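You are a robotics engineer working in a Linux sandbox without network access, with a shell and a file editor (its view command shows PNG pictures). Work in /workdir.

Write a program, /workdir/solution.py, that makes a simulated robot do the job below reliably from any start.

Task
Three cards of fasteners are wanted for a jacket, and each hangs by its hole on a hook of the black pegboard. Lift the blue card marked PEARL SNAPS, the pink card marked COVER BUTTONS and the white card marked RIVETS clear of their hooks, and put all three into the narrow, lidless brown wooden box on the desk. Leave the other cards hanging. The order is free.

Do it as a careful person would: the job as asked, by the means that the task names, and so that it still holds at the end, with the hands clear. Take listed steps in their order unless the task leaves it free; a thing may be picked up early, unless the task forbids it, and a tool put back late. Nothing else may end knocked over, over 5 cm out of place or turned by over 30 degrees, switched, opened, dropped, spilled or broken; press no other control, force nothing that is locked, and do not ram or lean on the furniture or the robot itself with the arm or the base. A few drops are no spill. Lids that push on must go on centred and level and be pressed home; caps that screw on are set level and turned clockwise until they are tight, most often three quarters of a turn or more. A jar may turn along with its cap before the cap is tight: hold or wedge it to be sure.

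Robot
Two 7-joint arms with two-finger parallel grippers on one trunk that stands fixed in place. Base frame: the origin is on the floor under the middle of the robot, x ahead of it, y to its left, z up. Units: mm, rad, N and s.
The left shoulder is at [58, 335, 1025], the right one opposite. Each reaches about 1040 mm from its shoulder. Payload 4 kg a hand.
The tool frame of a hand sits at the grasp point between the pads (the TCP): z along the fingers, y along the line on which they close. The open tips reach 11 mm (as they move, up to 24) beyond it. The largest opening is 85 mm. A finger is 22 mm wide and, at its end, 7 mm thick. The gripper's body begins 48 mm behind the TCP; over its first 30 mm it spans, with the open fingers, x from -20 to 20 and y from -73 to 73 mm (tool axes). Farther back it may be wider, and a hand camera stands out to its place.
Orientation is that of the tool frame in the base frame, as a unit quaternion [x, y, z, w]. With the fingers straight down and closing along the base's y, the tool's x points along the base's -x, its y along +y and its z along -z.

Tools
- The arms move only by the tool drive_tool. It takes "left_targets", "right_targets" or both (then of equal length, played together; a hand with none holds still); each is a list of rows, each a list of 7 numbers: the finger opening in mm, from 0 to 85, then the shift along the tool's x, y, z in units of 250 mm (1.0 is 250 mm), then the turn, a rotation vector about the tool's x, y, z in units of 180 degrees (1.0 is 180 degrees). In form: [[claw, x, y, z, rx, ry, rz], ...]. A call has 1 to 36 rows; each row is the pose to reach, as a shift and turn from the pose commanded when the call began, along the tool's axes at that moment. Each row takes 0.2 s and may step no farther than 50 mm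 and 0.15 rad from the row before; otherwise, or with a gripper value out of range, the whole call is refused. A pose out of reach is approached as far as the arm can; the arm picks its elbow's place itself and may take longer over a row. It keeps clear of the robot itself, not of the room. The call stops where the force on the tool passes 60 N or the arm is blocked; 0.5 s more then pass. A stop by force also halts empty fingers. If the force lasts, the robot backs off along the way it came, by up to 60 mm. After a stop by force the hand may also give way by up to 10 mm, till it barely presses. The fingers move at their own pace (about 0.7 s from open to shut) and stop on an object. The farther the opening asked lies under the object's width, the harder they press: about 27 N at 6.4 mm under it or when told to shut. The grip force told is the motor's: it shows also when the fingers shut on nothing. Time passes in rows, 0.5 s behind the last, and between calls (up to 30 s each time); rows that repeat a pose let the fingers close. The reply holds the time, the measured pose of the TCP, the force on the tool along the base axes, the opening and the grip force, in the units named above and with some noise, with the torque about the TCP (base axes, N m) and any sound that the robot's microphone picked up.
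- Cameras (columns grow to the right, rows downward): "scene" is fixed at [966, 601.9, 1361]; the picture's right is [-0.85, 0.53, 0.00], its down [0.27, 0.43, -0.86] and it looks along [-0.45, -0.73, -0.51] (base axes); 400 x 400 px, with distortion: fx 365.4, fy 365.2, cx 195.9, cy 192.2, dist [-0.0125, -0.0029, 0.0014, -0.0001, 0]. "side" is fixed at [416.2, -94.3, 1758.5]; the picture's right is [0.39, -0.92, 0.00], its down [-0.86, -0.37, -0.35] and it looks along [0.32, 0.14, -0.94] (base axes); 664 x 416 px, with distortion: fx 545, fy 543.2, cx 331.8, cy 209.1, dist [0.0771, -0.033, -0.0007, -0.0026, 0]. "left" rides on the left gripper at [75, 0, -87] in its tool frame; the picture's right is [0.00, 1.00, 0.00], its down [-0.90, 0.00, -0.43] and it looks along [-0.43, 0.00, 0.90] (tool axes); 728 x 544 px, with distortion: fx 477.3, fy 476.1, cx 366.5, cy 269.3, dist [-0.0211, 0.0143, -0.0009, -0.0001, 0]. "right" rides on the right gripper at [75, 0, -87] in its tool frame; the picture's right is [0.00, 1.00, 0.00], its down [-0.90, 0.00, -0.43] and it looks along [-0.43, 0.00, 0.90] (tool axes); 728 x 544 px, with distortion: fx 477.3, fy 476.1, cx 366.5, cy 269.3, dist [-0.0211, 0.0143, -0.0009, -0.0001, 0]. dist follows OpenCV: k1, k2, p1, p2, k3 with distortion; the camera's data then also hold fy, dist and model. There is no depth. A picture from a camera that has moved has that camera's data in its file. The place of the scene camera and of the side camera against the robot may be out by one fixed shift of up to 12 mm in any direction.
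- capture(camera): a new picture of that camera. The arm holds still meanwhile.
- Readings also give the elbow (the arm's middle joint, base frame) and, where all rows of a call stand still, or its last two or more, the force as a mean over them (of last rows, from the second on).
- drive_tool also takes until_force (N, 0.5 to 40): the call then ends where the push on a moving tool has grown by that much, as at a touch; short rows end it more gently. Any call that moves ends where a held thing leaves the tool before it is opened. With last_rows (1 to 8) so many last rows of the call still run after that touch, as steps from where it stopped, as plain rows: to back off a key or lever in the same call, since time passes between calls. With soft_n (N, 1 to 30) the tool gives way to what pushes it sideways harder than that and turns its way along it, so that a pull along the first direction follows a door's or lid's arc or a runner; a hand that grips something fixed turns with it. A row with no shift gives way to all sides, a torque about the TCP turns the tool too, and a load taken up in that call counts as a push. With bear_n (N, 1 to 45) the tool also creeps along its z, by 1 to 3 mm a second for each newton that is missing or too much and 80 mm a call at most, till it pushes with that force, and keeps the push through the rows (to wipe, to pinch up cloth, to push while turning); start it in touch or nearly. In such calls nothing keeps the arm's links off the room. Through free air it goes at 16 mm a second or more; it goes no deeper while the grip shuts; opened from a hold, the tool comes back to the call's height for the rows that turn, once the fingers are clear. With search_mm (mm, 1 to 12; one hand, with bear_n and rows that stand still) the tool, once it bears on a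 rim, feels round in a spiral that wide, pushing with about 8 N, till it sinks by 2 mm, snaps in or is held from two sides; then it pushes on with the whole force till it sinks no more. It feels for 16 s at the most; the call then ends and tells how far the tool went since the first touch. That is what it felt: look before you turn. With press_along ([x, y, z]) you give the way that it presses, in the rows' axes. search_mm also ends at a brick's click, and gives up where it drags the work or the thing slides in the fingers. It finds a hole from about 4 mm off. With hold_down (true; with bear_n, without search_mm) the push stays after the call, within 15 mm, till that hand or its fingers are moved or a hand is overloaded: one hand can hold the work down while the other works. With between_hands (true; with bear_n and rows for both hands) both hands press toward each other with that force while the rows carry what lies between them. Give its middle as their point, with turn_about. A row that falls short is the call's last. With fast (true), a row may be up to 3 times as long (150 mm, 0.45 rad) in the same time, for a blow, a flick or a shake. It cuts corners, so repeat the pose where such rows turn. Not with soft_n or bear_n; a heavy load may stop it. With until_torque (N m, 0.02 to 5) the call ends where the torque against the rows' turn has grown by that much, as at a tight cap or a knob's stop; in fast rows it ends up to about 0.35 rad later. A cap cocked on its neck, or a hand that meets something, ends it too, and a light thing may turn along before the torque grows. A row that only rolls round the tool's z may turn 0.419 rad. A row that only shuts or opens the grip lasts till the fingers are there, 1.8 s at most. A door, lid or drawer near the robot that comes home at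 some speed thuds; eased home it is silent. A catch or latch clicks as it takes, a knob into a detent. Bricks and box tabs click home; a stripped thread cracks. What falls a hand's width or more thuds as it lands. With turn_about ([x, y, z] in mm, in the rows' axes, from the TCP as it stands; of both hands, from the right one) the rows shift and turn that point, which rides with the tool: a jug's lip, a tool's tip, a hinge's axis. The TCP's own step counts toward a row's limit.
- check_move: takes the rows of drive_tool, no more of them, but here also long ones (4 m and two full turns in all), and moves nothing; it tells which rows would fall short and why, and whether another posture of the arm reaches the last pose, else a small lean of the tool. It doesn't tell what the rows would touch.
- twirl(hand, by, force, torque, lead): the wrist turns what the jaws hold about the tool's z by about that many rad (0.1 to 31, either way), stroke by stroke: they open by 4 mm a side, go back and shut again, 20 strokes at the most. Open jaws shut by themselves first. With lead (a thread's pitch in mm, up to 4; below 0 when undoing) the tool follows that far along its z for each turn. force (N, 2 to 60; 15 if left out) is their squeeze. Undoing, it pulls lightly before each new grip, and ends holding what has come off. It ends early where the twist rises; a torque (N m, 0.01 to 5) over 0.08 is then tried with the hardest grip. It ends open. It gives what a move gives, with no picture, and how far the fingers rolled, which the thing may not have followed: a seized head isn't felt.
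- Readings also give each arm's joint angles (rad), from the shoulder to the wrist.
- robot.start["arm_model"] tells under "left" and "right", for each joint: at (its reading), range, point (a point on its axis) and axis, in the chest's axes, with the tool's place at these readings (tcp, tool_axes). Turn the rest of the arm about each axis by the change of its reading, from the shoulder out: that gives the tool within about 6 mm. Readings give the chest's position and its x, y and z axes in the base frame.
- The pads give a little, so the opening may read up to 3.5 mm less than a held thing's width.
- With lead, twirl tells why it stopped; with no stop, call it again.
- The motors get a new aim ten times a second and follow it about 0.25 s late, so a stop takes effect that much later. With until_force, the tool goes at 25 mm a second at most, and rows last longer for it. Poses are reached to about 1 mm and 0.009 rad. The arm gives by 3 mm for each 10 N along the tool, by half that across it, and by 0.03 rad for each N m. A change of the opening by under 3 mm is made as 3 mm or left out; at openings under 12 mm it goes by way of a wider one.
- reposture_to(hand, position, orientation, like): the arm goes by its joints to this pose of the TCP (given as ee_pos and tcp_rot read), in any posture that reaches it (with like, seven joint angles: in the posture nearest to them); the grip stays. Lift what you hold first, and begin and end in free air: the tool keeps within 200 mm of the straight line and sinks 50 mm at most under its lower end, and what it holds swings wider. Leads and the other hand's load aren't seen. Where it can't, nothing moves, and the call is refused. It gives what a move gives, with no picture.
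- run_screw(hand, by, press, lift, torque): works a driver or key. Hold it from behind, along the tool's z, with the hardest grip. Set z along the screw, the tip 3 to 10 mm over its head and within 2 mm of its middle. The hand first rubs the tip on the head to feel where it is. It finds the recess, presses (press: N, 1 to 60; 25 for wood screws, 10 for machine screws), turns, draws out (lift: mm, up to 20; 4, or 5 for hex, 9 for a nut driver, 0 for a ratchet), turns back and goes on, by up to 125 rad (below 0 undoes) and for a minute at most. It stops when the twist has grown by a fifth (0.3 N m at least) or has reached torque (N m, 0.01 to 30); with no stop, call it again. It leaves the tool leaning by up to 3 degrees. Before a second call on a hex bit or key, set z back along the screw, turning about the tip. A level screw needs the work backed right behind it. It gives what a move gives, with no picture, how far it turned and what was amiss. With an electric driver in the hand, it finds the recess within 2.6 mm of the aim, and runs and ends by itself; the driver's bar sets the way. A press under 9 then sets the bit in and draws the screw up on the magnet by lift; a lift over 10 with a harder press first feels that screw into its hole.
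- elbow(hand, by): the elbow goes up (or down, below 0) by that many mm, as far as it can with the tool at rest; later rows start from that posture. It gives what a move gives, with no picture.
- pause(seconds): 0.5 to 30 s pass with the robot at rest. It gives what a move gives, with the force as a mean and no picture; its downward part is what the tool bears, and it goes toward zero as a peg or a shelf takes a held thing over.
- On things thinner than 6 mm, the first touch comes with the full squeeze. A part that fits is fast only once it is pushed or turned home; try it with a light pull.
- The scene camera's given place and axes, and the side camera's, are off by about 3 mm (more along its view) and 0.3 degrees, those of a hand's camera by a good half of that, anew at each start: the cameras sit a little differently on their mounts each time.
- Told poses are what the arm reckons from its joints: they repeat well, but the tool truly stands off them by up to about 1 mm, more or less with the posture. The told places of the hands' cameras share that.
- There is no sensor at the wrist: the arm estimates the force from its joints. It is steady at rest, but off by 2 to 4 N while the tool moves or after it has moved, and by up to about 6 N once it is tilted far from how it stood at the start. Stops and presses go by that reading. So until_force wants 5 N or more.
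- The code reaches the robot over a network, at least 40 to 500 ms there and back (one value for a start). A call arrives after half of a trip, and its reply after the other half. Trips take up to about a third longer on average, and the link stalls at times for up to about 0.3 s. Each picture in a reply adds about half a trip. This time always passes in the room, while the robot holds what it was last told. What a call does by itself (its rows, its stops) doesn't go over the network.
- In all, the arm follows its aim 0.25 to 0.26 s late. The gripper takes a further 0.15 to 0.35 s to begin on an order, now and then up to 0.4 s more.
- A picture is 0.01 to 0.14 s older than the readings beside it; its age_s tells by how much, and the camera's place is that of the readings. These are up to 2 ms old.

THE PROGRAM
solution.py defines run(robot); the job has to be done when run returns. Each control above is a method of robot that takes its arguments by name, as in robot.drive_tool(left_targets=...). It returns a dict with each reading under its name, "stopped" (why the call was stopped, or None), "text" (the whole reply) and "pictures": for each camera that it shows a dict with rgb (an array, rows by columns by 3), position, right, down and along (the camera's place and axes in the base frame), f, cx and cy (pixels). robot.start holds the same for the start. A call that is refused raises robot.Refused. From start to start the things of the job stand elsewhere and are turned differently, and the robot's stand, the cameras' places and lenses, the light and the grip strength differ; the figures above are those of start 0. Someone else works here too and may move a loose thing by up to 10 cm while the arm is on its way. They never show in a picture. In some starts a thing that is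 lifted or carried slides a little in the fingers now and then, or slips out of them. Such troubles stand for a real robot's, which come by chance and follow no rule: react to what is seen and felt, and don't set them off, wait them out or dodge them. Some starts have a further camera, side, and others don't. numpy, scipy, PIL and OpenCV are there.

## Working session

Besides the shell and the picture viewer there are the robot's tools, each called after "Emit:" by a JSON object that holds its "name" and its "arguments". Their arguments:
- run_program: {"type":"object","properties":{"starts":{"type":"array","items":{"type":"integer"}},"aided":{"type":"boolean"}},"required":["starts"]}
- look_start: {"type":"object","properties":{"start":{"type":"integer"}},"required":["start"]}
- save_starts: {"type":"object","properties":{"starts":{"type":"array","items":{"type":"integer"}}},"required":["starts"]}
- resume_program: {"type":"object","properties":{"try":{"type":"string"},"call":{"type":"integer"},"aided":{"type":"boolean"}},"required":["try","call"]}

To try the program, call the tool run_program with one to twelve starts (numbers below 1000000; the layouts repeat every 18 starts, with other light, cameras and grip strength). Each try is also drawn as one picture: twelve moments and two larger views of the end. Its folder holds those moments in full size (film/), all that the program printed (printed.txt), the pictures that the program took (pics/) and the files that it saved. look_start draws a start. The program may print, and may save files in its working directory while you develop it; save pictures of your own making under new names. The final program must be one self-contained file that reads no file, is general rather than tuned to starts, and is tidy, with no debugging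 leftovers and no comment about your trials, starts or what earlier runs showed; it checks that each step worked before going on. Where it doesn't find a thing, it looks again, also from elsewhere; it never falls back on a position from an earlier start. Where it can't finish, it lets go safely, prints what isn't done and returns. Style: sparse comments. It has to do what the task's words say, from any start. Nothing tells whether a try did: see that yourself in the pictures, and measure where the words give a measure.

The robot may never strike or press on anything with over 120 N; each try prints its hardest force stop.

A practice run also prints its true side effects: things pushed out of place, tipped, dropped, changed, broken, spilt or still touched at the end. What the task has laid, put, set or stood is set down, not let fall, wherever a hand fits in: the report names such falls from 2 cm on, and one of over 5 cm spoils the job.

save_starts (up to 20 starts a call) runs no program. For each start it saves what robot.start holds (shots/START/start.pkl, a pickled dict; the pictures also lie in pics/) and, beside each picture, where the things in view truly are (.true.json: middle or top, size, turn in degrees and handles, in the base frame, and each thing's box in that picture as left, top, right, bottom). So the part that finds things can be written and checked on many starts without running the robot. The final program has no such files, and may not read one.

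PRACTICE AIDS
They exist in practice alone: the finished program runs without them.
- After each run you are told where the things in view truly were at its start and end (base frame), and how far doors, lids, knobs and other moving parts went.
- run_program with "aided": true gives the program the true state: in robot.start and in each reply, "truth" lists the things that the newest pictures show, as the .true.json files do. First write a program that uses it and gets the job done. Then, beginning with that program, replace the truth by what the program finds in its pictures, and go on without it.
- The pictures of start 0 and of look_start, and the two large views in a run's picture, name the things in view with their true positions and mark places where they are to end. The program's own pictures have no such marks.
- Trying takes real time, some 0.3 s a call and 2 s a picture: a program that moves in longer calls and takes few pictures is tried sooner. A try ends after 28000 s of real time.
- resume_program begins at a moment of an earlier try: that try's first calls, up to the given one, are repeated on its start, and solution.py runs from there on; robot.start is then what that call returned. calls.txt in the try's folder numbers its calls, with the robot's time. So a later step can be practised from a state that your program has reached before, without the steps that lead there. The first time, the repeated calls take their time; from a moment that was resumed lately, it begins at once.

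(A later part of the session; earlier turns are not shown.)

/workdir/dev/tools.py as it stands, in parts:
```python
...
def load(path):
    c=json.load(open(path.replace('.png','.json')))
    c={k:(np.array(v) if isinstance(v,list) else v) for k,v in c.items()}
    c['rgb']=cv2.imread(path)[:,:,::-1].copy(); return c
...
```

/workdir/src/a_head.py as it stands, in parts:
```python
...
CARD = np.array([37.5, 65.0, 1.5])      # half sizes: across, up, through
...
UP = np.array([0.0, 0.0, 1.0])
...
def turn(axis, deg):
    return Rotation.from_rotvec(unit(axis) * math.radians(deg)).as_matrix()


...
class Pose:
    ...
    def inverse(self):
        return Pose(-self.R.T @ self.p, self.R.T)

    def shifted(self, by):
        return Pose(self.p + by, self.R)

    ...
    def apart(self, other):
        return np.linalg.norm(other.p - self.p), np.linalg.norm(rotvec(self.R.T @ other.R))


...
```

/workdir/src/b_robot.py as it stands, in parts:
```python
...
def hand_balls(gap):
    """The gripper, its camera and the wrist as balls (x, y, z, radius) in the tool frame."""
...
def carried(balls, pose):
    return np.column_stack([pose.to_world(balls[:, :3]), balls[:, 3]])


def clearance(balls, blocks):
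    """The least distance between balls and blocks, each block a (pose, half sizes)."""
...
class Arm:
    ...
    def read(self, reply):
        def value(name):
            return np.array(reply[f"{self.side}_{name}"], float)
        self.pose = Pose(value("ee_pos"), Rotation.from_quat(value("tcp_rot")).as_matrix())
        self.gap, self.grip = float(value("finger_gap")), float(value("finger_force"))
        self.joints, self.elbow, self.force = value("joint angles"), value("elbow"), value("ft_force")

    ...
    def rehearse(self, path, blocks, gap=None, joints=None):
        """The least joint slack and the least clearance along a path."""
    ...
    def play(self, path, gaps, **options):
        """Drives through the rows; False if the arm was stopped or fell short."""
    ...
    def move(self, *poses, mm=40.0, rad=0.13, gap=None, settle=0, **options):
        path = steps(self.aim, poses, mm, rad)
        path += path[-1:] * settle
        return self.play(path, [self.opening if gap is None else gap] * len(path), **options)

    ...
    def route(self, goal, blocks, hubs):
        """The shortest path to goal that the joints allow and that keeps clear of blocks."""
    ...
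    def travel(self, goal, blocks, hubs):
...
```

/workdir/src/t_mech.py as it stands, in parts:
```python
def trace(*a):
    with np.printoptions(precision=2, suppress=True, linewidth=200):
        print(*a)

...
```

```bash
cd /workdir && ls && wc -l src/* dev/*.py && cat src/a_head.py src/b_robot.py
```

```text
dev
pics
runs
shots
solution.py
src
start0
  100 src/a_head.py
  205 src/b_robot.py
   91 src/t_mech.py
   60 dev/base.py
   22 dev/e1.py
   15 dev/e2.py
   32 dev/fake.py
   35 dev/kin.py
   70 dev/m1.py
   59 dev/model.py
   12 dev/mont.py
   29 dev/tools.py
  730 total
"""Takes three cards off a pegboard by their faces and lays them in a wooden box.

The right hand does the work. The left hand holds its camera over the desk and watches.
Units are mm and rad; names that end in _deg, and arguments of turn(), are degrees.
"""
import math
from dataclasses import dataclass

import cv2
import numpy as np
from scipy.ndimage import map_coordinates
from scipy.optimize import least_squares
from scipy.spatial.transform import Rotation

WANTED = {"PEARL SNAPS": "blue", "COVER BUTTONS": "pink", "RIVETS": "white"}

CARD = np.array([37.5, 65.0, 1.5])      # half sizes: across, up, through
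HOLE_UP = 50.0                          # from a card's middle to the hook it hangs on
HOOK_LENGTH, HOOK_RISE, HOOK_PITCH = 60.0, 0.07, 140.0
BOX = np.array([95.0, 42.5, 33.5])      # half sizes
WALL = 8.0
UP = np.array([0.0, 0.0, 1.0])


class Trouble(Exception):
    """A step did not work."""


# ---------------------------------------------------------------- geometry

def unit(v):
    v = np.asarray(v, float)
    return v / np.linalg.norm(v)


def turn(axis, deg):
    return Rotation.from_rotvec(unit(axis) * math.radians(deg)).as_matrix()


def rotvec(R):
    return Rotation.from_matrix(R).as_rotvec()


def axes(z, x_hint):
    z = unit(z)
    x = unit(x_hint - z * np.dot(x_hint, z))
    return np.column_stack([x, np.cross(z, x), z])


def wrap(a):
    return (a + math.pi) % (2 * math.pi) - math.pi


@dataclass
class Pose:
    p: np.ndarray
    R: np.ndarray

    def __matmul__(self, other):
        return Pose(self.p + self.R @ other.p, self.R @ other.R)

    def inverse(self):
        return Pose(-self.R.T @ self.p, self.R.T)

    def shifted(self, by):
        return Pose(self.p + by, self.R)

    def to_world(self, points):
        return np.asarray(points, float) @ self.R.T + self.p

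    def to_local(self, points):
        return (np.asarray(points, float) - self.p) @ self.R

    def blend(self, other, t):
        part = Rotation.from_rotvec(rotvec(self.R.T @ other.R) * t).as_matrix()
        return Pose(self.p + (other.p - self.p) * t, self.R @ part)

    def apart(self, other):
        return np.linalg.norm(other.p - self.p), np.linalg.norm(rotvec(self.R.T @ other.R))


def steps(start, poses, mm, rad):
    out = []
    for pose in poses:
        far, angle = start.apart(pose)
        n = max(1, math.ceil(far / mm), math.ceil(angle / rad))
        out += [start.blend(pose, i / n) for i in range(1, n + 1)]
        start = pose
    return out


HAND_CAMERA = Pose(np.array([75.0, 0.0, -87.0]), axes([-0.431, 0, 0.9025], np.array([0.0, 1, 0])))


def aiming(eye, target, top):
    """The tool pose that puts its camera at eye, facing target, with top upward in the picture."""
    along = unit(np.asarray(target, float) - eye)
    return Pose(np.asarray(eye, float), axes(along, np.cross(along, top))) @ HAND_CAMERA.inverse()


# ---------------------------------------------------------------- the robot

def tip_reach(gap):
    """How far the finger tips stand beyond the TCP at this opening."""
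    return math.sqrt(57.5 ** 2 - (gap / 2 - 5.7) ** 2) - 32.9


def beads(a, b, radius, step=8.0):
    a, b = np.array(a, float), np.array(b, float)
    n = int(np.linalg.norm(b - a) / step) + 2
    return np.column_stack([np.linspace(a, b, n), np.full(n, radius)])


def hand_balls(gap):
    """The gripper, its camera and the wrist as balls (x, y, z, radius) in the tool frame."""
    h, tip, t = gap / 2, tip_reach(gap), gap / 85
    knuckle = (55.5 + 6.6 * math.sin(t * math.pi / 2), -64 - 24 * t)
    parts = [beads([0, -20, -72], [0, 20, -72], 20), beads([0, 0, -118], [0, 0, -310], 39, 16),
             beads([81, 0, -99], [81, 0, -100], 21), beads([40, 0, -122], [70, 0, -105], 7)]
    for s in (-1, 1):
        for x in (-7.5, 7.5):
            joint, outer = [x, s * (h + 25), tip - 50], [x, s * knuckle[0], knuckle[1]]
            parts += [beads([x, s * (h + 3.5), tip - 3.5], [x, s * (h + 3.5), tip - 34], 3.6, 6),
                      beads([x, s * (h + 8.5), tip - 10], [x, s * (h + 8.5), tip - 34], 3.6, 6),
                      beads([x, s * (h + 7.5), tip - 41], joint, 7, 6), beads(joint, outer, 7, 6),
                      beads(outer, [x, s * 31, -86], 8),
                      beads([1.75 * x, s * (h + 7.5), tip - 44], [1.75 * x, s * 13, -77], 6.5)]
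        parts += [beads([-43, 7 * s, -90], [-43, 7 * s, -110], 15),
                  beads([58 + 10 * s, -35, -151], [58 + 10 * s, 35, -151], 15, 14)]
    return np.vstack(parts)


def card_balls(pose):
    corners = CARD * [[-1, -1, 0], [1, -1, 0], [1, 1, 0], [-1, 1, 0]]
    return carried(np.vstack([beads(corners[i - 1], corners[i], 1.5, 12) for i in range(4)]), pose)


def carried(balls, pose):
    return np.column_stack([pose.to_world(balls[:, :3]), balls[:, 3]])


def clearance(balls, blocks):
    """The least distance between balls and blocks, each block a (pose, half sizes)."""
    least = 500.0
    for pose, half in blocks:
        d = np.abs(pose.to_local(balls[:, :3])) - half
        far = np.linalg.norm(np.maximum(d, 0), axis=1) + np.minimum(d.max(axis=1), 0)
        least = min(least, (far - balls[:, 3]).min())
    return least


class Arm:
    """One arm: its readings, its postures and its moves."""

    SWIVEL = 0.3    # the elbow's lean from straight up, outward

    def __init__(self, robot, side):
        self.robot, self.side = robot, side
        start = robot.start
        model = start["arm_model"][side]
        points = np.array(model["point"]) + start["chest position"]
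        self.shoulder = np.array([points[0][0], points[0][1], points[1][2]])
        self.upper = np.linalg.norm(points[3] - points[1])
        self.fore = np.linalg.norm(points[5] - points[3])
        self.wrist = np.linalg.norm(np.array(model["tcp"]) - model["point"][5])
        self.limits = np.array(model["range"])
        self.mirror = 1 if side == "left" else -1
        self.held = None
        self.read(start)
        self.aim, self.opening = self.pose, min(85.0, self.gap)

    def read(self, reply):
        def value(name):
            return np.array(reply[f"{self.side}_{name}"], float)
        self.pose = Pose(value("ee_pos"), Rotation.from_quat(value("tcp_rot")).as_matrix())
        self.gap, self.grip = float(value("finger_gap")), float(value("finger_force"))
        self.joints, self.elbow, self.force = value("joint angles"), value("elbow"), value("ft_force")

    def posture(self, pose, swivel):
        """Joint angles, elbow and wrist for a tool pose, or None out of reach."""
        wrist = pose.p - self.wrist * pose.R[:, 2]
        far = np.linalg.norm(wrist - self.shoulder)
        if not self.upper - self.fore + 5 < far < self.upper + self.fore - 5:
            return None
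        ring = axes(wrist - self.shoulder, UP)
        along = (self.upper ** 2 - self.fore ** 2 + far ** 2) / (2 * far)
        out = math.sqrt(self.upper ** 2 - along ** 2)
        arm = ring @ [out * math.cos(swivel), -self.mirror * out * math.sin(swivel), along]
        elbow, R, angles = self.shoulder + arm, np.eye(3), []
        for link in (arm, wrist - elbow, pose.R[:, 2]):
            x, y, z = R.T @ unit(link)
            pair = [math.atan2(y, x), math.acos(min(1.0, max(-1.0, z)))]
            R = R @ Rotation.from_euler("ZY", pair).as_matrix()
            angles += pair
        x, y, _ = -R.T @ pose.R[:, 0]
        m = self.mirror
        return np.array(angles + [math.atan2(y, x)]) * [-m, 1, m, 1, m, 1, m], elbow, wrist

    def swivel(self):
        ring = axes(self.pose.p - self.wrist * self.pose.R[:, 2] - self.shoulder, UP)
        x, y, _ = (self.elbow - self.shoulder) @ ring
        return math.atan2(-self.mirror * y, x)

    def slack(self, joints):
        """How far the joints are from their ends, and the elbow and the wrist from straight."""
        room = np.minimum(joints - self.limits[:, 0], self.limits[:, 1] - joints)
        return min(room.min(), joints[3] - 0.3, joints[5] - 0.1)

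    def rehearse(self, path, blocks, gap=None, joints=None):
        """The least joint slack and the least clearance along a path."""
        hand = hand_balls(self.opening if gap is None else gap)
        if self.held is not None:
            hand = np.vstack([hand, card_balls(self.held)])
        slack, balls = math.inf, []
        for pose in path:
            found = self.posture(pose, self.SWIVEL)
            if found is None:
                return -1.0, -1.0
            angles, elbow, wrist = found
            if joints is not None:
                angles[[4, 6]] = (joints + wrap(angles - joints))[[4, 6]]
            joints = angles
            slack = min(slack, self.slack(joints))
            balls += [carried(hand, pose), beads(self.shoulder, elbow, 60, 50), beads(elbow, wrist, 55, 50)]
        return slack, clearance(np.vstack(balls), blocks)

    def rows(self, path, gaps):
        back = self.aim.inverse()
        moves = [back @ pose for pose in path]
        return [[float(gap), *map(float, m.p / 250), *map(float, rotvec(m.R) / math.pi)]
                for m, gap in zip(moves, gaps)]

    def play(self, path, gaps, **options):
        """Drives through the rows; False if the arm was stopped or fell short."""
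        while path:
            n = 1
            while n < min(36, len(path)) and self.aim.apart(path[n])[1] < 2.8:
                n += 1
            reply = self.robot.drive_tool(**{f"{self.side}_targets": self.rows(path[:n], gaps[:n])}, **options)
            self.read(reply)
            self.aim, self.opening = path[n - 1], gaps[n - 1]
            far, angle = self.pose.apart(self.aim)
            trace(self.side, reply["t"], self.pose.p, "off %.1f %.3f" % (far, angle), self.joints, "sw %.2f" % self.swivel(), self.force, self.gap, self.grip, reply["stopped"] or "")  # DEBUG
            if reply["stopped"] or "out of reach" in reply["text"] or far > 8 or angle > 0.08:
                trace(reply["text"])  # DEBUG
                self.aim = self.pose
                return False
            path, gaps = path[n:], gaps[n:]
        return True

    def move(self, *poses, mm=40.0, rad=0.13, gap=None, settle=0, **options):
        path = steps(self.aim, poses, mm, rad)
        path += path[-1:] * settle
        return self.play(path, [self.opening if gap is None else gap] * len(path), **options)

    def fingers(self, gap):
        return self.move(self.aim, gap=gap)

    def routes(self, goal, hubs):
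        """Paths to goal: straight or by way of hubs, with the tool rolled either way round."""
        start = self.aim
        quat = Rotation.from_matrix(start.R.T @ goal.R).as_quat()
        roll = math.degrees(wrap(2 * math.atan2(quat[2], quat[3])))
        ways = [([], 0, 1)] + [(via, *span) for via in hubs for span in ((0, 1), (0.3, 1), (0, 0.7))]
        for spin in (roll, roll - math.copysign(360, roll)):
            tilted = Pose(start.p, goal.R @ turn(UP, -spin))
            for via, begin, end in ways:
                corners = np.array([start.p, *via, goal.p])
                legs = np.cumsum([0.0, *(np.linalg.norm(np.diff(corners, axis=0), axis=1) + 1e-3)])
                angle = math.hypot(math.radians(spin), start.apart(tilted)[1]) / (end - begin)
                path = []
                for t in np.linspace(0, 1, math.ceil(max(legs[-1] / 45, angle / 0.135)) + 1)[1:]:
                    s = min(1.0, max(0.0, (t - begin) / (end - begin)))
                    p = np.array([np.interp(t * legs[-1], legs, c) for c in corners.T])
                    path.append(Pose(p, start.blend(tilted, s).R @ turn(UP, spin * s)))
                yield steps(start, path, 48, 0.145)

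    def route(self, goal, blocks, hubs):
        """The shortest path to goal that the joints allow and that keeps clear of blocks."""
        ends = [self.rehearse([pose], blocks) for pose in (self.aim, goal)]
        need_slack = min(0.15, *(slack - 0.05 for slack, _ in ends))
        need_room = min(30.0, *(room - 4 for _, room in ends))
        if ends[1][0] < 0.02 or ends[1][1] < 5:
            return None
        for path in sorted(self.routes(goal, hubs), key=len):
            slack, room = self.rehearse(path, blocks, joints=self.joints)
            if slack >= need_slack and room >= need_room:
                return path
        return None

    def travel(self, goal, blocks, hubs):
        for _ in range(3):
            path = self.route(goal, blocks, hubs)
            if path is None:
                break
            if self.play(path, [self.opening] * len(path)):
                return True
            if self.held is not None and not self.holds():
                break
        return False

    def holds(self):
        return 1.2 < self.gap < 7 and self.grip > 8
```

```bash
cd /workdir && cat src/t_mech.py && cat dev/fake.py dev/tools.py dev/mont.py
```

```text
def trace(*a):
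    with np.printoptions(precision=2, suppress=True, linewidth=200):
        print(*a)

def block(frame, lo, hi):
    lo, hi = np.array(lo, float), np.array(hi, float)
    return Pose(frame.to_world((lo + hi) / 2), frame.R), (hi - lo) / 2

def run(robot):
    R, L = Arm(robot, 'right'), Arm(robot, 'left')
    U = unit([-1, -1, 0]); N = unit([-1, 1, 0])
    def B(u, n, z): return u * U + n * N + z * UP
    ORIG = [B(-250.3,-737,0),B(-199.4,-737,0),B(-249.6,-787,0),B(-200.1,-787,0),B(-200.1,-686.8,0)]
    cards = [np.array(t['centre']) for t in robot.start['truth'] if t['name'] == 'notions card' and t['centre'][2] > 1000]
    o = min(ORIG, key=lambda o: -sum(np.linalg.norm(c - (o + B(140 * i, n, 1011))) < 3 for c in cards for i, n in ((0, 28.5), (-1, 36.3), (-2, 44.7))))
    board = Pose(o, np.column_stack([U, UP, N]))
    blocks = [block(board, [-2000, 0, -500], [2000, 2500, 62]), block(board, [-900, 1108, 0], [240, 1285, 83]), block(board, [-2000, 0, 0], [-190, 760, 700])]
    state = {}
    def shot(cam, tag=''):
        r = robot.capture(camera=cam)
        for t in r.get('truth', []):
            if t['name'] == 'carved oak box': state['box'] = Pose(np.array(t['centre']), turn(UP, t['yaw']))
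            if t['name'] == 'notions card' and (t['yaw'], t['tilt']) != (-135, 2):
                state['card'] = t
                trace('    ', tag, 'board', board.to_local(t['centre']), 'box', state['box'].to_local(t['centre']), 'tool', R.pose.to_local(t['centre']), t['yaw'], t['tilt'], t['foot_top_z'])
    t = [t for t in robot.start['truth'] if t['name'] == 'carved oak box'][0]; state['box'] = Pose(np.array(t['centre']), turn(UP, t['yaw']))
    hubs = [[np.array([280, -330, 1150.])], [np.array([480, -100, 1080.])], [np.array([250, -400, 1150.]), np.array([450, -100, 1100.])]]
    assert L.travel(aiming(np.array([520, 330, 1270.]), [720, -40, 830], -UP), [], [])
    shot('left')
    def grasp_axes(th, beta=32):
        w = -U * math.cos(math.radians(th)) - N * math.sin(math.radians(th))
        return axes(w * math.cos(math.radians(beta)) - UP * math.sin(math.radians(beta)), -UP), w
    bp = state['box'].p
    back = unit((R.shoulder - bp) * [1, 1, 0]); left = np.cross(back, UP)
    for eye in (bp + back * 110 + left * 45 + UP * 330, bp + back * 130 - left * 45 + UP * 330):
        assert R.travel(aiming(eye, bp + back * 30, -back), blocks, hubs)
        shot('right')
    for eye in (o + B(-150, 330, 1020), o + B(-20, 290, 1020)):
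        assert R.travel(aiming(eye, o + B(-130, 30, 985), -UP), blocks, hubs)
        shot('right')
    side = None
    for k, (card, n0, th, phi, nh, ov, deep) in enumerate([(0, 28.5, 52, 47, 40, 15, 26), (-1, 36.3, 40, 36, 39, 18, 24), (-2, 44.7, 38, 34, 46, 20, 24)]):
        zg = 987
        def open_pose(th, ov, side):
            R0, w0 = grasp_axes(th); y = R0[:, 1] * np.sign(R0[:, 1] @ N)
            return Pose(o + B(140 * card + 37.5, n0 - 0.8, zg) + y * (42.5 - side) + w0 * ov - R0[:, 2] * tip_reach(85), R0)
        a = open_pose(th + 8, -25, 5)
        assert R.travel(a.shifted(B(-30, 75, 10)), blocks, hubs)
        shot('right')
        R.move(a, mm=20)
        R.move(open_pose(th + 6, 5, 5), open_pose(th, ov, 2), mm=8, rad=0.04)
        shot('right', 'pre')
        R1, w1 = grasp_axes(phi)
        end = Pose(o + B(140 * card, nh, zg) - w1 * (37.5 - deep) - R1[:, 2] * 24.3, R1)
        ts = np.linspace(0, 1, 19)[1:]
        R.play([R.aim.blend(end, t) for t in ts] + [end], [85 - 76 * t for t in ts] + [9])
        shot('right', 'caged')
        R.fingers(0)
        shot('right', 'closed')
        R.move(end.shifted(B(0, 3, 1.5)), end.shifted(B(0, 72 - nh, 3.5)), mm=4)
        R.move(end.shifted(B(-30, 130 - nh, 4)), mm=30)
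        show = Pose(np.array([state['box'].p[0] - 40, state['box'].p[1], 990]), grasp_axes(45)[0])
        assert R.travel(show, blocks, hubs)
        shot('right'); shot('left', 'held')
        c = R.pose.to_local(state['card']['centre']); c[1] = 0
        R.held = Pose(c, R1.T @ np.column_stack([-w1, UP, np.cross(-w1, UP)]))
        box = state['box']; best = None; al = math.radians(20)
        walls = [block(box, [-95, 34.5, -33.5], [95, 42.5, 33.5]), block(box, [-95, -42.5, -33.5], [95, -34.5, 33.5]),
                 block(box, [87, -42.5, -33.5], [95, 42.5, 33.5]), block(box, [-95, -42.5, -33.5], [-87, 42.5, 33.5])]
        for e2 in (box.R[:, 0], -box.R[:, 0]):
            for s in (box.R[:, 1], -box.R[:, 1]):
                if side is not None and s @ side < 0: continue
                e1 = UP * math.cos(al) + s * math.sin(al)
                goal = Pose(box.p + UP * (-25.5 + 4 + 3.5 * k) - s * 28 + 37.5 * e1, np.column_stack([e1, e2, np.cross(e1, e2)])) @ R.held.inverse()
                above = goal.shifted(e1 * 75 + UP * 25)
                slack, room = R.rehearse([above, goal], blocks[:2])
                path = R.route(above, blocks + walls, hubs) if slack > 0.05 else None
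                trace('option', e2, s, slack, room, clearance(carried(hand_balls(12), goal), walls), path and len(path))
                if path and (best is None or len(path) - 10 * min(slack, .5) < best[0]): best = len(path) - 10 * min(slack, .5), goal, above, e1, s, path
        _, goal, above, e1, side, path = best
        R.play(path, [0] * len(path))
        shot('right')
        R.move(goal.shifted(e1 * 70), goal.shifted(e1 * 8), mm=12)
        R.move(goal, mm=3)
        shot('right', 'down')
        R.held = None
        R.fingers(12)
        shot('right', 'open')
        R.move(goal.shifted(e1 * 35), mm=4)
        R.move(goal.shifted(e1 * 90 + 70 * UP), mm=25, gap=85)
        shot('right', 'away'); shot('left', 'away')
# kinematic stand-in for the robot, to shake out planning errors offline
import pickle, json, glob, sys, numpy as np, math, time
from scipy.spatial.transform import Rotation
S={}; exec(open('/workdir/solution.py').read(),S)
class Fake:
    class Refused(Exception): pass
    def __init__(s,i):
        s.start=pickle.load(open(f'/workdir/shots/{i}/start.pkl','rb'))
        s.start['truth']=[t for f in glob.glob(f'/workdir/shots/{i}/pics/*.true.json') for t in json.load(open(f))['things']]
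        s.st=dict(s.start); s.arms={k:S['Arm'](s,k) for k in ('left','right')}; s.rows=0
    def drive_tool(s,left_targets=None,right_targets=None,**kw):
        k='left' if left_targets else 'right'; rows=np.array(left_targets or right_targets); a=s.arms[k]
        assert len(rows)<=36
        prev=base=a.aim
        for r in rows:
            p=base@S['Pose'](r[1:4]*250,Rotation.from_rotvec(r[4:]*math.pi).as_matrix())
            d,an=prev.apart(p); assert d<=50 and an<=.15,(d,an); prev=p
            q,e,w=a.posture(p,.3); q[[4,6]]=(a.joints+S['wrap'](q-a.joints))[[4,6]]; a.joints=q
        a.aim=p; s.st['t']+=.2*len(rows)+.5; g=max(3,rows[-1][0])
        s.st.update({k+'_ee_pos':p.p,k+'_tcp_rot':Rotation.from_matrix(p.R).as_quat(),k+'_joint angles':q,k+'_elbow':e,k+'_finger_gap':g,k+'_finger_force':25 if g==3 else 0})
        return dict(s.st)
    def capture(s,camera):
        p=s.arms['right'].aim
        return {'truth':[dict(name='notions card',centre=p.to_world([-26,0,23]),yaw=0,tilt=0,foot_top_z=0)]}
if __name__=='__main__':
    for i in map(int,sys.argv[2:]):
        out=[]
        if sys.argv[1]=='q': S['trace']=lambda *a: out.append(a)
        f=Fake(i); t=time.time()
        try: S['run'](f); print(i,'ok',round(f.st['t']),round(time.time()-t,1), [(round(a[3],2),round(a[4]),round(a[5],1),a[6]) for a in out if a[0]=='option'][:4])
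        except Exception as e:
            import traceback; ln=traceback.extract_tb(e.__traceback__)[-1].lineno; print(i,'FAIL',repr(e),open('/workdir/solution.py').read().splitlines()[ln-1].strip()[:80],len(out))
import json, numpy as np, cv2
U = np.array([-1,-1,0])/2**.5; N=np.array([-1,1,0])/2**.5
def load(path):
    c=json.load(open(path.replace('.png','.json')))
    c={k:(np.array(v) if isinstance(v,list) else v) for k,v in c.items()}
    c['rgb']=cv2.imread(path)[:,:,::-1].copy(); return c
def K(c): return np.array([[c['f'],0,c['cx']],[0,c['fy'],c['cy']],[0,0,1.]])
def ray(c,px):
    x,y=cv2.undistortPoints(np.array([[px]],float),K(c),c['dist'])[0,0]
    d=c['along']+x*c['right']+y*c['down']; return d/np.linalg.norm(d)
def tri(obs):
    A=np.zeros((3,3));b=np.zeros(3)
    for c,px in obs:
        d=ray(c,px);M=np.eye(3)-np.outer(d,d);A+=M;b+=M@c['position']
    p=np.linalg.solve(A,b)
    e=[np.linalg.norm(np.cross(p-c['position'],ray(c,px))) for c,px in obs]
    return p,np.round(e,1)
def unz(p): return np.round([p@U,p@N,p[2]],1)
def onplane(c,px,n,d):
    r=ray(c,px); return c['position']+r*(d-c['position']@n)/(r@n)
def crop(path,x0,y0,w,h,k=5,gamma=1):
    im=cv2.imread(path)[y0:y0+h,x0:x0+w]
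    im=(255*(im/255.)**gamma).astype(np.uint8)
    im=cv2.resize(im,None,fx=k,fy=k,interpolation=cv2.INTER_CUBIC)
    for x in range((x0+19)//20*20,x0+w,20):
        X=int((x-x0+.5)*k);cv2.line(im,(X,0),(X,8),(0,255,0),1);cv2.putText(im,str(x),(X-12,20),0,.4,(0,255,0),1)
    for y in range((y0+19)//20*20,y0+h,20):
        Y=int((y-y0+.5)*k);cv2.line(im,(0,Y),(8,Y),(0,255,0),1);cv2.putText(im,str(y),(10,Y+4),0,.4,(0,255,0),1)
    return im
import sys,cv2,numpy as np
def mont(fs,cols=2,w=560,out='/workdir/dev/v.png'):
    ims=[]
    for f in fs:
        im=cv2.imread(f) if isinstance(f,str) else f
        h=int(w*.75); s=min(w/im.shape[1],h/im.shape[0]); im=cv2.resize(im,None,fx=s,fy=s,interpolation=cv2.INTER_AREA)
        t=np.zeros((h,w,3),np.uint8); t[:im.shape[0],:im.shape[1]]=im[:h,:w]
        if isinstance(f,str): cv2.putText(t,'/'.join(f.split('/')[-3::2])[:-4],(3,14),0,.45,(0,255,0),1)
        ims.append(t)
    while len(ims)%cols: ims.append(np.zeros_like(ims[0]))
    cv2.imwrite(out,np.vstack([np.hstack(ims[i:i+cols]) for i in range(0,len(ims),cols)]))
if __name__=='__main__': mont(sys.argv[3:],int(sys.argv[1]),int(sys.argv[2]))
```

```bash
cd /workdir && ls runs/ runs/006_start5 runs/006_start5/pics | head -60 && python3 dev/mont.py 2 640 shots/7/pics/*.png && ls shots/7/pics
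```

```text
runs/:
002_start1
003_start0
004_start0
005_start0
006_start5

runs/006_start5:
calls.txt
film
film.png
pics
printed.txt
solution.py

runs/006_start5/pics:
000_left.json
000_left.png
000_right.json
000_right.png
000_scene.json
000_scene.png
000_side.json
000_side.png
010_right.json
010_right.png
011_left.json
011_left.png
015_right.json
015_right.png
016_left.json
016_left.png
020_right.json
020_right.png
021_left.json
021_left.png
000_left.json
000_left.png
000_left.true.json
000_right.json
000_right.png
000_right.true.json
000_scene.json
000_scene.png
000_scene.true.json
000_side.json
000_side.png
000_side.true.json
```

View /workdir/dev/v.png

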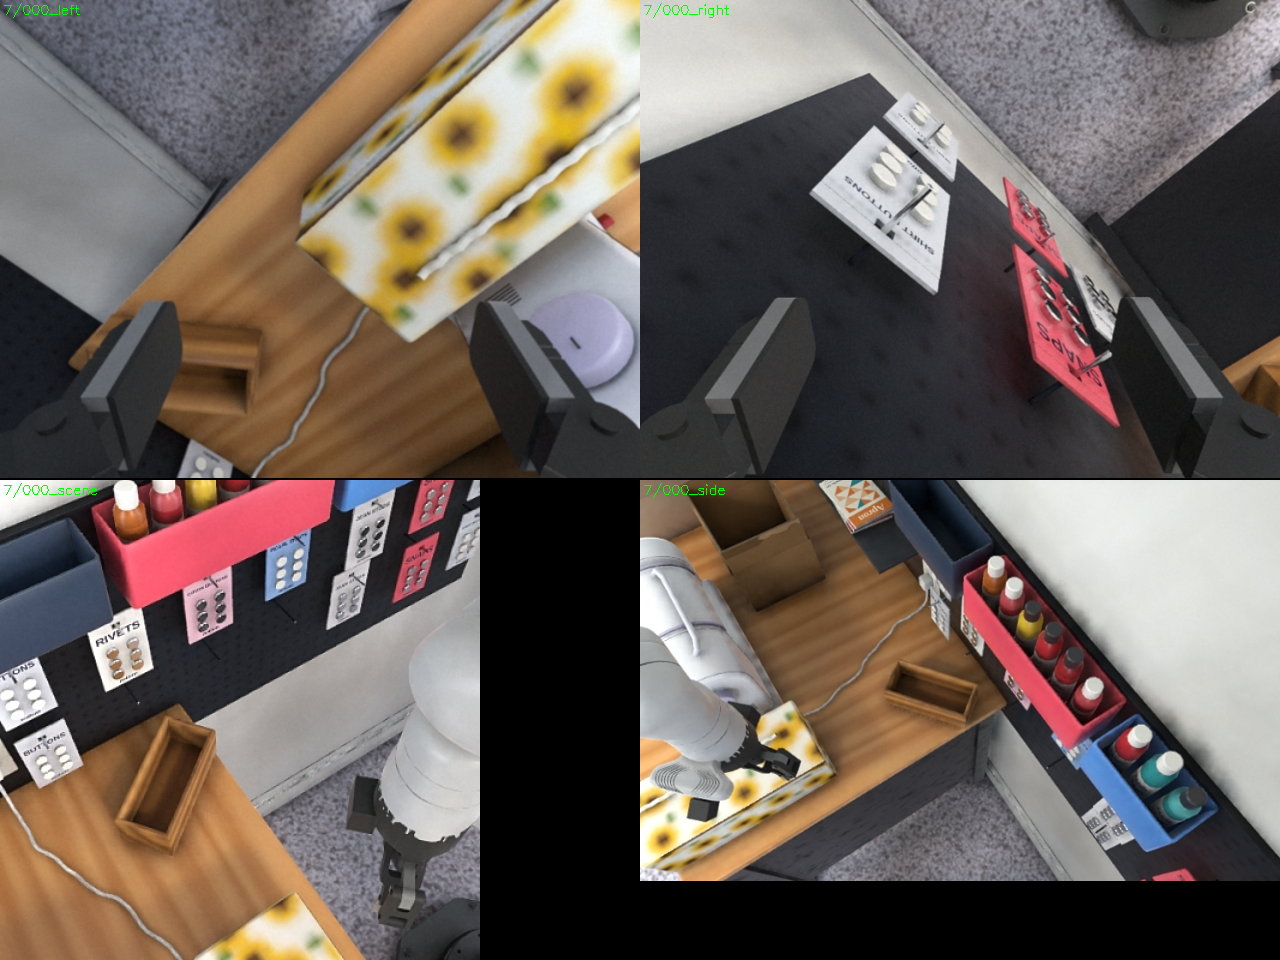

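```bash
cd /workdir && cat > dev/boxes.py <<'E'
import json,glob,numpy as np
U = np.array([-1,-1,0])/2**.5; N=np.array([-1,1,0])/2**.5; UP=np.array([0,0,1.])
def B(u,n,z): return u*U+n*N+z*UP
ORIG = [B(-250.3,-737,0),B(-199.4,-737,0),B(-249.6,-787,0),B(-200.1,-787,0),B(-200.1,-686.8,0)]
def truth(i): return [t for f in glob.glob(f'/workdir/shots/{i}/pics/*.true.json') for t in json.load(open(f))['things']]
def origin(T):
    cards = [np.array(t['centre']) for t in T if t['name'] == 'notions card' and t['centre'][2] > 1000]
    return min(ORIG, key=lambda o: -sum(np.linalg.norm(c - (o + B(140 * i, n, 1011))) < 3 for c in cards for i, n in ((0, 28.5), (-1, 36.3), (-2, 44.7))))
if __name__=='__main__':
  for i in range(18):
    T=truth(i); o=origin(T); b=[t for t in T if t['name']=='carved oak box'][0]
    d=np.array(b['centre'])-o; a=np.radians(b['yaw']); e=np.array([np.cos(a),np.sin(a),0]); s=np.cross(UP,e)
    nmin=d@N-95*abs(e@N)-42.5*abs(s@N)
    print(i,np.round([o@U,o@N]),b['centre'],b['yaw'],'u,n',np.round([d@U,d@N]),'angle to N',round(np.degrees(np.arccos(abs(e@N)))),'nmin',round(nmin), 'side' if glob.glob(f'/workdir/shots/{i}/pics/*side.png') else '')
E
python3 dev/boxes.py
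```

```text
0 [-250. -737.] [737.0, 78.0, 793.0] -41.0 u,n [-326.  271.] angle to N 4 nmin 173 side
1 [-199. -737.] [733.0, -74.0, 793.0] -75.0 u,n [-267.  166.] angle to N 30 nmin 63 side
2 [-250. -787.] [826.0, -74.0, 793.0] 49.0 u,n [-282.  151.] angle to N 86 nmin 102 side
3 [-200. -787.] [720.0, -50.0, 793.0] -43.0 u,n [-274.  243.] angle to N 2 nmin 146 side
4 [-199. -737.] [752.0, -26.0, 793.0] 110.0 u,n [-314.  187.] angle to N 25 nmin 83 side
5 [-200. -687.] [660.0, -4.0, 793.0] 157.0 u,n [-264.  217.] angle to N 22 nmin 113 side
6 [-250. -737.] [739.0, -32.0, 793.0] 131.0 u,n [-250.  192.] angle to N 4 nmin 94 side
7 [-200. -687.] [729.0, -39.0, 793.0] 83.0 u,n [-288.  144.] angle to N 52 nmin 52 side
8 [-199. -737.] [654.0, 2.0, 793.0] 120.0 u,n [-264.  276.] angle to N 15 nmin 173 side
9 [-200. -787.] [689.0, -23.0, 793.0] 162.0 u,n [-271.  284.] angle to N 27 nmin 180 side
10 [-199. -737.] [788.0, -125.0, 793.0] 45.0 u,n [-269.   91.] angle to N 90 nmin 49 side
11 [-199. -737.] [709.0, -45.0, 793.0] -40.0 u,n [-270.  204.] angle to N 5 nmin 105 side
12 [-199. -737.] [733.0, -40.0, 793.0] -159.0 u,n [-291.  190.] angle to N 66 nmin 113 side
13 [-250. -787.] [754.0, 39.0, 793.0] 102.0 u,n [-311.  281.] angle to N 33 nmin 179 side
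14 [-200. -787.] [721.0, -57.0, 793.0] -72.0 u,n [-269.  237.] angle to N 27 nmin 133 side
15 [-199. -737.] [746.0, -42.0, 793.0] -176.0 u,n [-298.  180.] angle to N 49 nmin 85 side
16 [-250. -737.] [764.0, -10.0, 793.0] -19.0 u,n [-283.  190.] angle to N 26 nmin 86 side
17 [-200. -687.] [723.0, -35.0, 793.0] 112.0 u,n [-286.  151.] angle to N 23 nmin 47 side
```

```bash
cd /workdir && python3 - <<'E'
s=open('src/t_mech.py').read()
a=s.index("        for e2 in (box.R[:, 0], -box.R[:, 0]):")
b=s.index("        R.play(path, [0] * len(path))")
s=s[:a]+'''        options = []
        for way, sy, lean, tilt, shift in itertools.product((1, -1), (1, -1), (20, 12, 4), (0, -7, 7), (0, -12, 12)):
            s, e2 = sy * box.R[:, 1], way * box.R[:, 0]
            Rc = turn(np.cross(UP, s), lean) @ turn(s, tilt) @ np.column_stack([UP, e2, np.cross(UP, e2)])
            corners = (CARD * [[-1, -1, 0], [-1, 1, 0]]) @ Rc.T
            centre = box.p + e2 * shift + UP * (-25.5 + 4 + 3.5 * k - corners[:, 2].min()) - s * (28 + (corners @ s).min())
            goal = Pose(centre, Rc) @ R.held.inverse()
            above = goal.shifted(UP * 72 + s * 10)
            slack, room = R.rehearse([above, goal], blocks[:2])
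            inner = clearance(carried(hand_balls(12), goal), walls)
            if slack > 0.05 and room > 5 and inner > 3:
                cost = abs(lean - 20) + abs(tilt) * 1.5 + abs(shift) * .4 + 60 * max(0, .4 - slack) + max(0, 25 - room) + 2 * max(0, 7 - inner) + (40 if side is not None and s @ side < 0 else 0) + 3 * R.aim.apart(above)[1]
                options.append((cost, goal, above, Rc[:, 0], s, (way, sy, lean, tilt, shift, round(slack, 2), round(room), round(inner, 1))))
        for cost, goal, above, e1, side, note in sorted(options, key=lambda o: o[0])[:12]:
            path = R.route(above, blocks + walls, hubs)
            if path: break
        trace('option', round(cost), note, len(path), len(options))
'''+s[b:]
s=s.replace("R.move(goal.shifted(e1 * 70), goal.shifted(e1 * 8), mm=12)","R.move(goal.shifted(UP * 10 + side * 1.5), mm=12)")
s=s.replace("box = state['box']; best = None; al = math.radians(20)","box = state['box']")
s=s.replace("R.move(goal.shifted(e1 * 90 + 70 * UP), mm=25, gap=85)","R.move(goal.shifted(e1 * 60 + 50 * UP), mm=25)")
s=s.replace("assert R.travel(a.shifted(B(-30, 75, 10)), blocks, hubs)","R.opening = 85; assert R.travel(a.shifted(B(-30, 75, 10)), blocks, hubs)")
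open('src/t_mech.py','w').write("import itertools\n"+s)
s=open('dev/fake.py').read()
s=s.replace("[(round(a[3],2),round(a[4]),round(a[5],1),a[6]) for a in out if a[0]=='option'][:4]","*[str(a[1:]).replace('np.float64','') for a in out if a[0]=='option']")
open('dev/fake.py','w').write(s)
E
cat src/a_head.py src/b_robot.py src/t_mech.py > solution.py; python3 dev/fake.py q $(seq 0 17)
```

```text
0 ok 116 2.1 (7, (-1, -1, 20, 0, 0, (0.52), 142, (7.9)), 29, 12) (7, (-1, -1, 20, 0, 0, (0.52), 142, (8.8)), 29, 12) (7, (-1, -1, 20, 0, 0, (0.51), 142, (10.5)), 29, 15)
1 ok 121 2.3 (6, (-1, -1, 20, 0, 0, (0.53), 33, (7.9)), 33, 12) (6, (-1, -1, 20, 0, 0, (0.53), 33, (8.8)), 33, 12) (6, (-1, -1, 20, 0, 0, (0.52), 33, (10.5)), 33, 15)
2 ok 103 1.9 (11, (-1, 1, 20, 0, 0, (0.34), 40, (7.9)), 18, 15) (10, (-1, 1, 20, 0, 0, (0.35), 40, (8.8)), 18, 15) (10, (-1, 1, 20, 0, 0, (0.35), 40, (10.5)), 18, 18)
3 ok 116 2.0 (7, (-1, -1, 20, 0, 0, (0.71), 114, (7.9)), 30, 17) (7, (-1, -1, 20, 0, 0, (0.71), 114, (8.8)), 30, 23) (7, (-1, -1, 20, 0, 0, (0.71), 114, (10.5)), 30, 31)
4 ok 121 2.1 (11, (1, 1, 20, 0, 0, (0.31), 53, (7.9)), 32, 9) (12, (1, 1, 20, 0, 0, (0.31), 53, (8.8)), 32, 9) (12, (1, 1, 20, 0, 0, (0.3), 53, (10.5)), 32, 9)
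5 ok 116 2.0 (8, (1, 1, 20, 0, 0, (0.48), 91, (7.9)), 28, 28) (8, (1, 1, 20, 0, 0, (0.48), 91, (8.8)), 28, 34) (8, (1, 1, 20, 0, 0, (0.49), 91, (10.5)), 28, 46)
6 ok 118 2.2 (7, (1, 1, 20, 0, 0, (0.8), 62, (7.9)), 30, 15) (7, (1, 1, 20, 0, 0, (0.79), 62, (8.8)), 30, 18) (7, (1, 1, 20, 0, 0, (0.79), 62, (10.5)), 30, 21)
7 ok 101 1.9 (31, (-1, 1, 20, 7, -12, (0.4), 15, (11.6)), 15, 2) (31, (-1, 1, 20, 7, -12, (0.41), 15, (13.0)), 15, 2) (31, (-1, 1, 20, 7, -12, (0.41), 15, (14.0)), 15, 2)
8 ok 118 2.4 (7, (1, 1, 20, 0, 0, (0.55), 142, (7.9)), 31, 23) (7, (1, 1, 20, 0, 0, (0.56), 142, (8.8)), 31, 28) (7, (1, 1, 20, 0, 0, (0.56), 142, (10.5)), 31, 43)
9 ok 116 2.2 (9, (1, 1, 20, 0, 0, (0.38), 153, (7.9)), 27, 29) (9, (1, 1, 20, 0, 0, (0.38), 151, (8.8)), 27, 35) (9, (1, 1, 20, 0, 0, (0.39), 150, (10.5)), 27, 47)
10 FAIL UnboundLocalError("cannot access local variable 'cost' where it is not associated with a value") trace('option', round(cost), note, len(path), len(options)) 26
11 ok 117 2.5 (7, (-1, -1, 20, 0, 0, (0.67), 75, (7.9)), 29, 18) (7, (-1, -1, 20, 0, 0, (0.67), 75, (8.8)), 29, 24) (7, (-1, -1, 20, 0, 0, (0.67), 75, (10.5)), 29, 35)
12 ok 106 2.0 (8, (1, -1, 20, 0, 0, (0.63), 75, (7.9)), 20, 25) (8, (1, -1, 20, 0, 0, (0.63), 75, (8.8)), 20, 32) (8, (1, -1, 20, 0, 0, (0.64), 75, (10.5)), 20, 44)
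13 ok 101 1.9 (5, (-1, 1, 20, 0, 0, (0.52), 63, (7.9)), 14, 11) (5, (-1, 1, 20, 0, 0, (0.51), 63, (8.8)), 14, 11) (5, (-1, 1, 20, 0, 0, (0.51), 62, (10.5)), 14, 13)
14 ok 121 2.3 (6, (-1, -1, 20, 0, 0, (0.59), 103, (7.9)), 33, 23) (6, (-1, -1, 20, 0, 0, (0.59), 103, (8.8)), 33, 21) (6, (-1, -1, 20, 0, 0, (0.58), 103, (10.5)), 33, 24)
15 ok 110 2.0 (9, (1, -1, 20, 0, 0, (0.64), 53, (7.9)), 22, 30) (9, (1, -1, 20, 0, 0, (0.63), 53, (8.8)), 22, 36) (9, (1, -1, 20, 0, 0, (0.63), 53, (10.5)), 22, 48)
16 ok 116 2.1 (8, (-1, -1, 20, 0, 0, (0.43), 62, (7.9)), 28, 18) (8, (-1, -1, 20, 0, 0, (0.44), 62, (8.8)), 28, 24) (8, (-1, -1, 20, 0, 0, (0.44), 62, (10.5)), 28, 33)
17 ok 120 2.1 (11, (1, 1, 20, 0, 12, (0.55), 28, (7.9)), 32, 12) (11, (1, 1, 20, 0, 12, (0.55), 28, (8.8)), 32, 12) (11, (1, 1, 20, 0, 12, (0.54), 28, (10.5)), 32, 15)
```

```bash
cd /workdir && sed -i "s|            if slack > 0.05 and room > 5 and inner > 3:|            if tilt==0 and shift==0: trace('cand', way, sy, lean, round(slack,2), round(room), round(inner,1), (R.posture(goal,.3) or [0])[0])\n&|" src/t_mech.py && cat src/a_head.py src/b_robot.py src/t_mech.py > solution.py; python3 dev/fake.py v 10 | grep cand | head -12;  python3 dev/fake.py v 7 | grep cand | head -12; python3 -c "
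import pickle;s=pickle.load(open('shots/7/start.pkl','rb'));print(s['arm_model']['right']['range'])"
```

```text
cand 1 1 20 -1.0 -1 7.9 0
cand 1 1 12 -1.0 -1 0.2 0
cand 1 1 4 -1.0 -1 -3.3 0
cand 1 -1 20 -1.0 -1 7.9 0
cand 1 -1 12 -1.0 -1 0.2 0
cand 1 -1 4 -1.0 -1 -3.3 0
cand -1 1 20 0.24 -17 7.9 [ 0.08  0.95 -0.37  1.33  0.84  0.34 -0.04]
cand -1 1 12 0.33 -36 0.2 [ 0.03  0.97 -0.36  1.21  0.31  0.43  0.44]
cand -1 1 4 0.49 -54 -3.3 [-0.    1.02 -0.35  1.07  0.02  0.59  0.68]
cand -1 -1 20 0.33 -122 7.9 [-0.05  1.17 -0.32  0.76 -0.36  1.03  0.8 ]
cand -1 -1 12 0.53 -95 0.2 [-0.03  1.08 -0.34  0.95 -0.27  0.83  0.79]
cand -1 -1 4 0.54 -52 -3.3 [ 0.    1.01 -0.35  1.1  -0.13  0.64  0.72]
cand 1 1 20 -1.0 -1 7.9 0
cand 1 1 12 -1.0 -1 0.2 0
cand 1 1 4 -1.0 -1 -3.3 0
cand 1 -1 20 -1.0 -1 7.9 0
cand 1 -1 12 -1.0 -1 0.2 0
cand 1 -1 4 -1.0 -1 -3.3 0
cand -1 1 20 0.33 -14 7.9 [ 0.07  0.95 -0.37  1.31 -0.29  0.43  1.58]
cand -1 1 12 0.59 -49 0.2 [ 0.08  1.02 -0.35  1.1  -0.26  0.69  1.47]
cand -1 1 4 0.51 -85 -3.3 [ 0.09  1.12 -0.33  0.83 -0.25  0.98  1.38]
cand -1 -1 20 -1.0 -1 7.9 0
cand -1 -1 12 -0.02 -109 0.2 [ 0.12  1.24 -0.32  0.55 -0.3   1.36  1.23]
cand -1 -1 4 0.44 -93 -3.3 [ 0.09  1.09 -0.34  0.89 -0.28  1.06  1.33]
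[[-3.05433, 3.05433], [-2.19911, 2.19911], [-3.05433, 3.05433], [0.03491, 2.53073], [-3.05433, 3.05433], [-2.04204, 2.04204], [-3.05433, 3.05433]]
```

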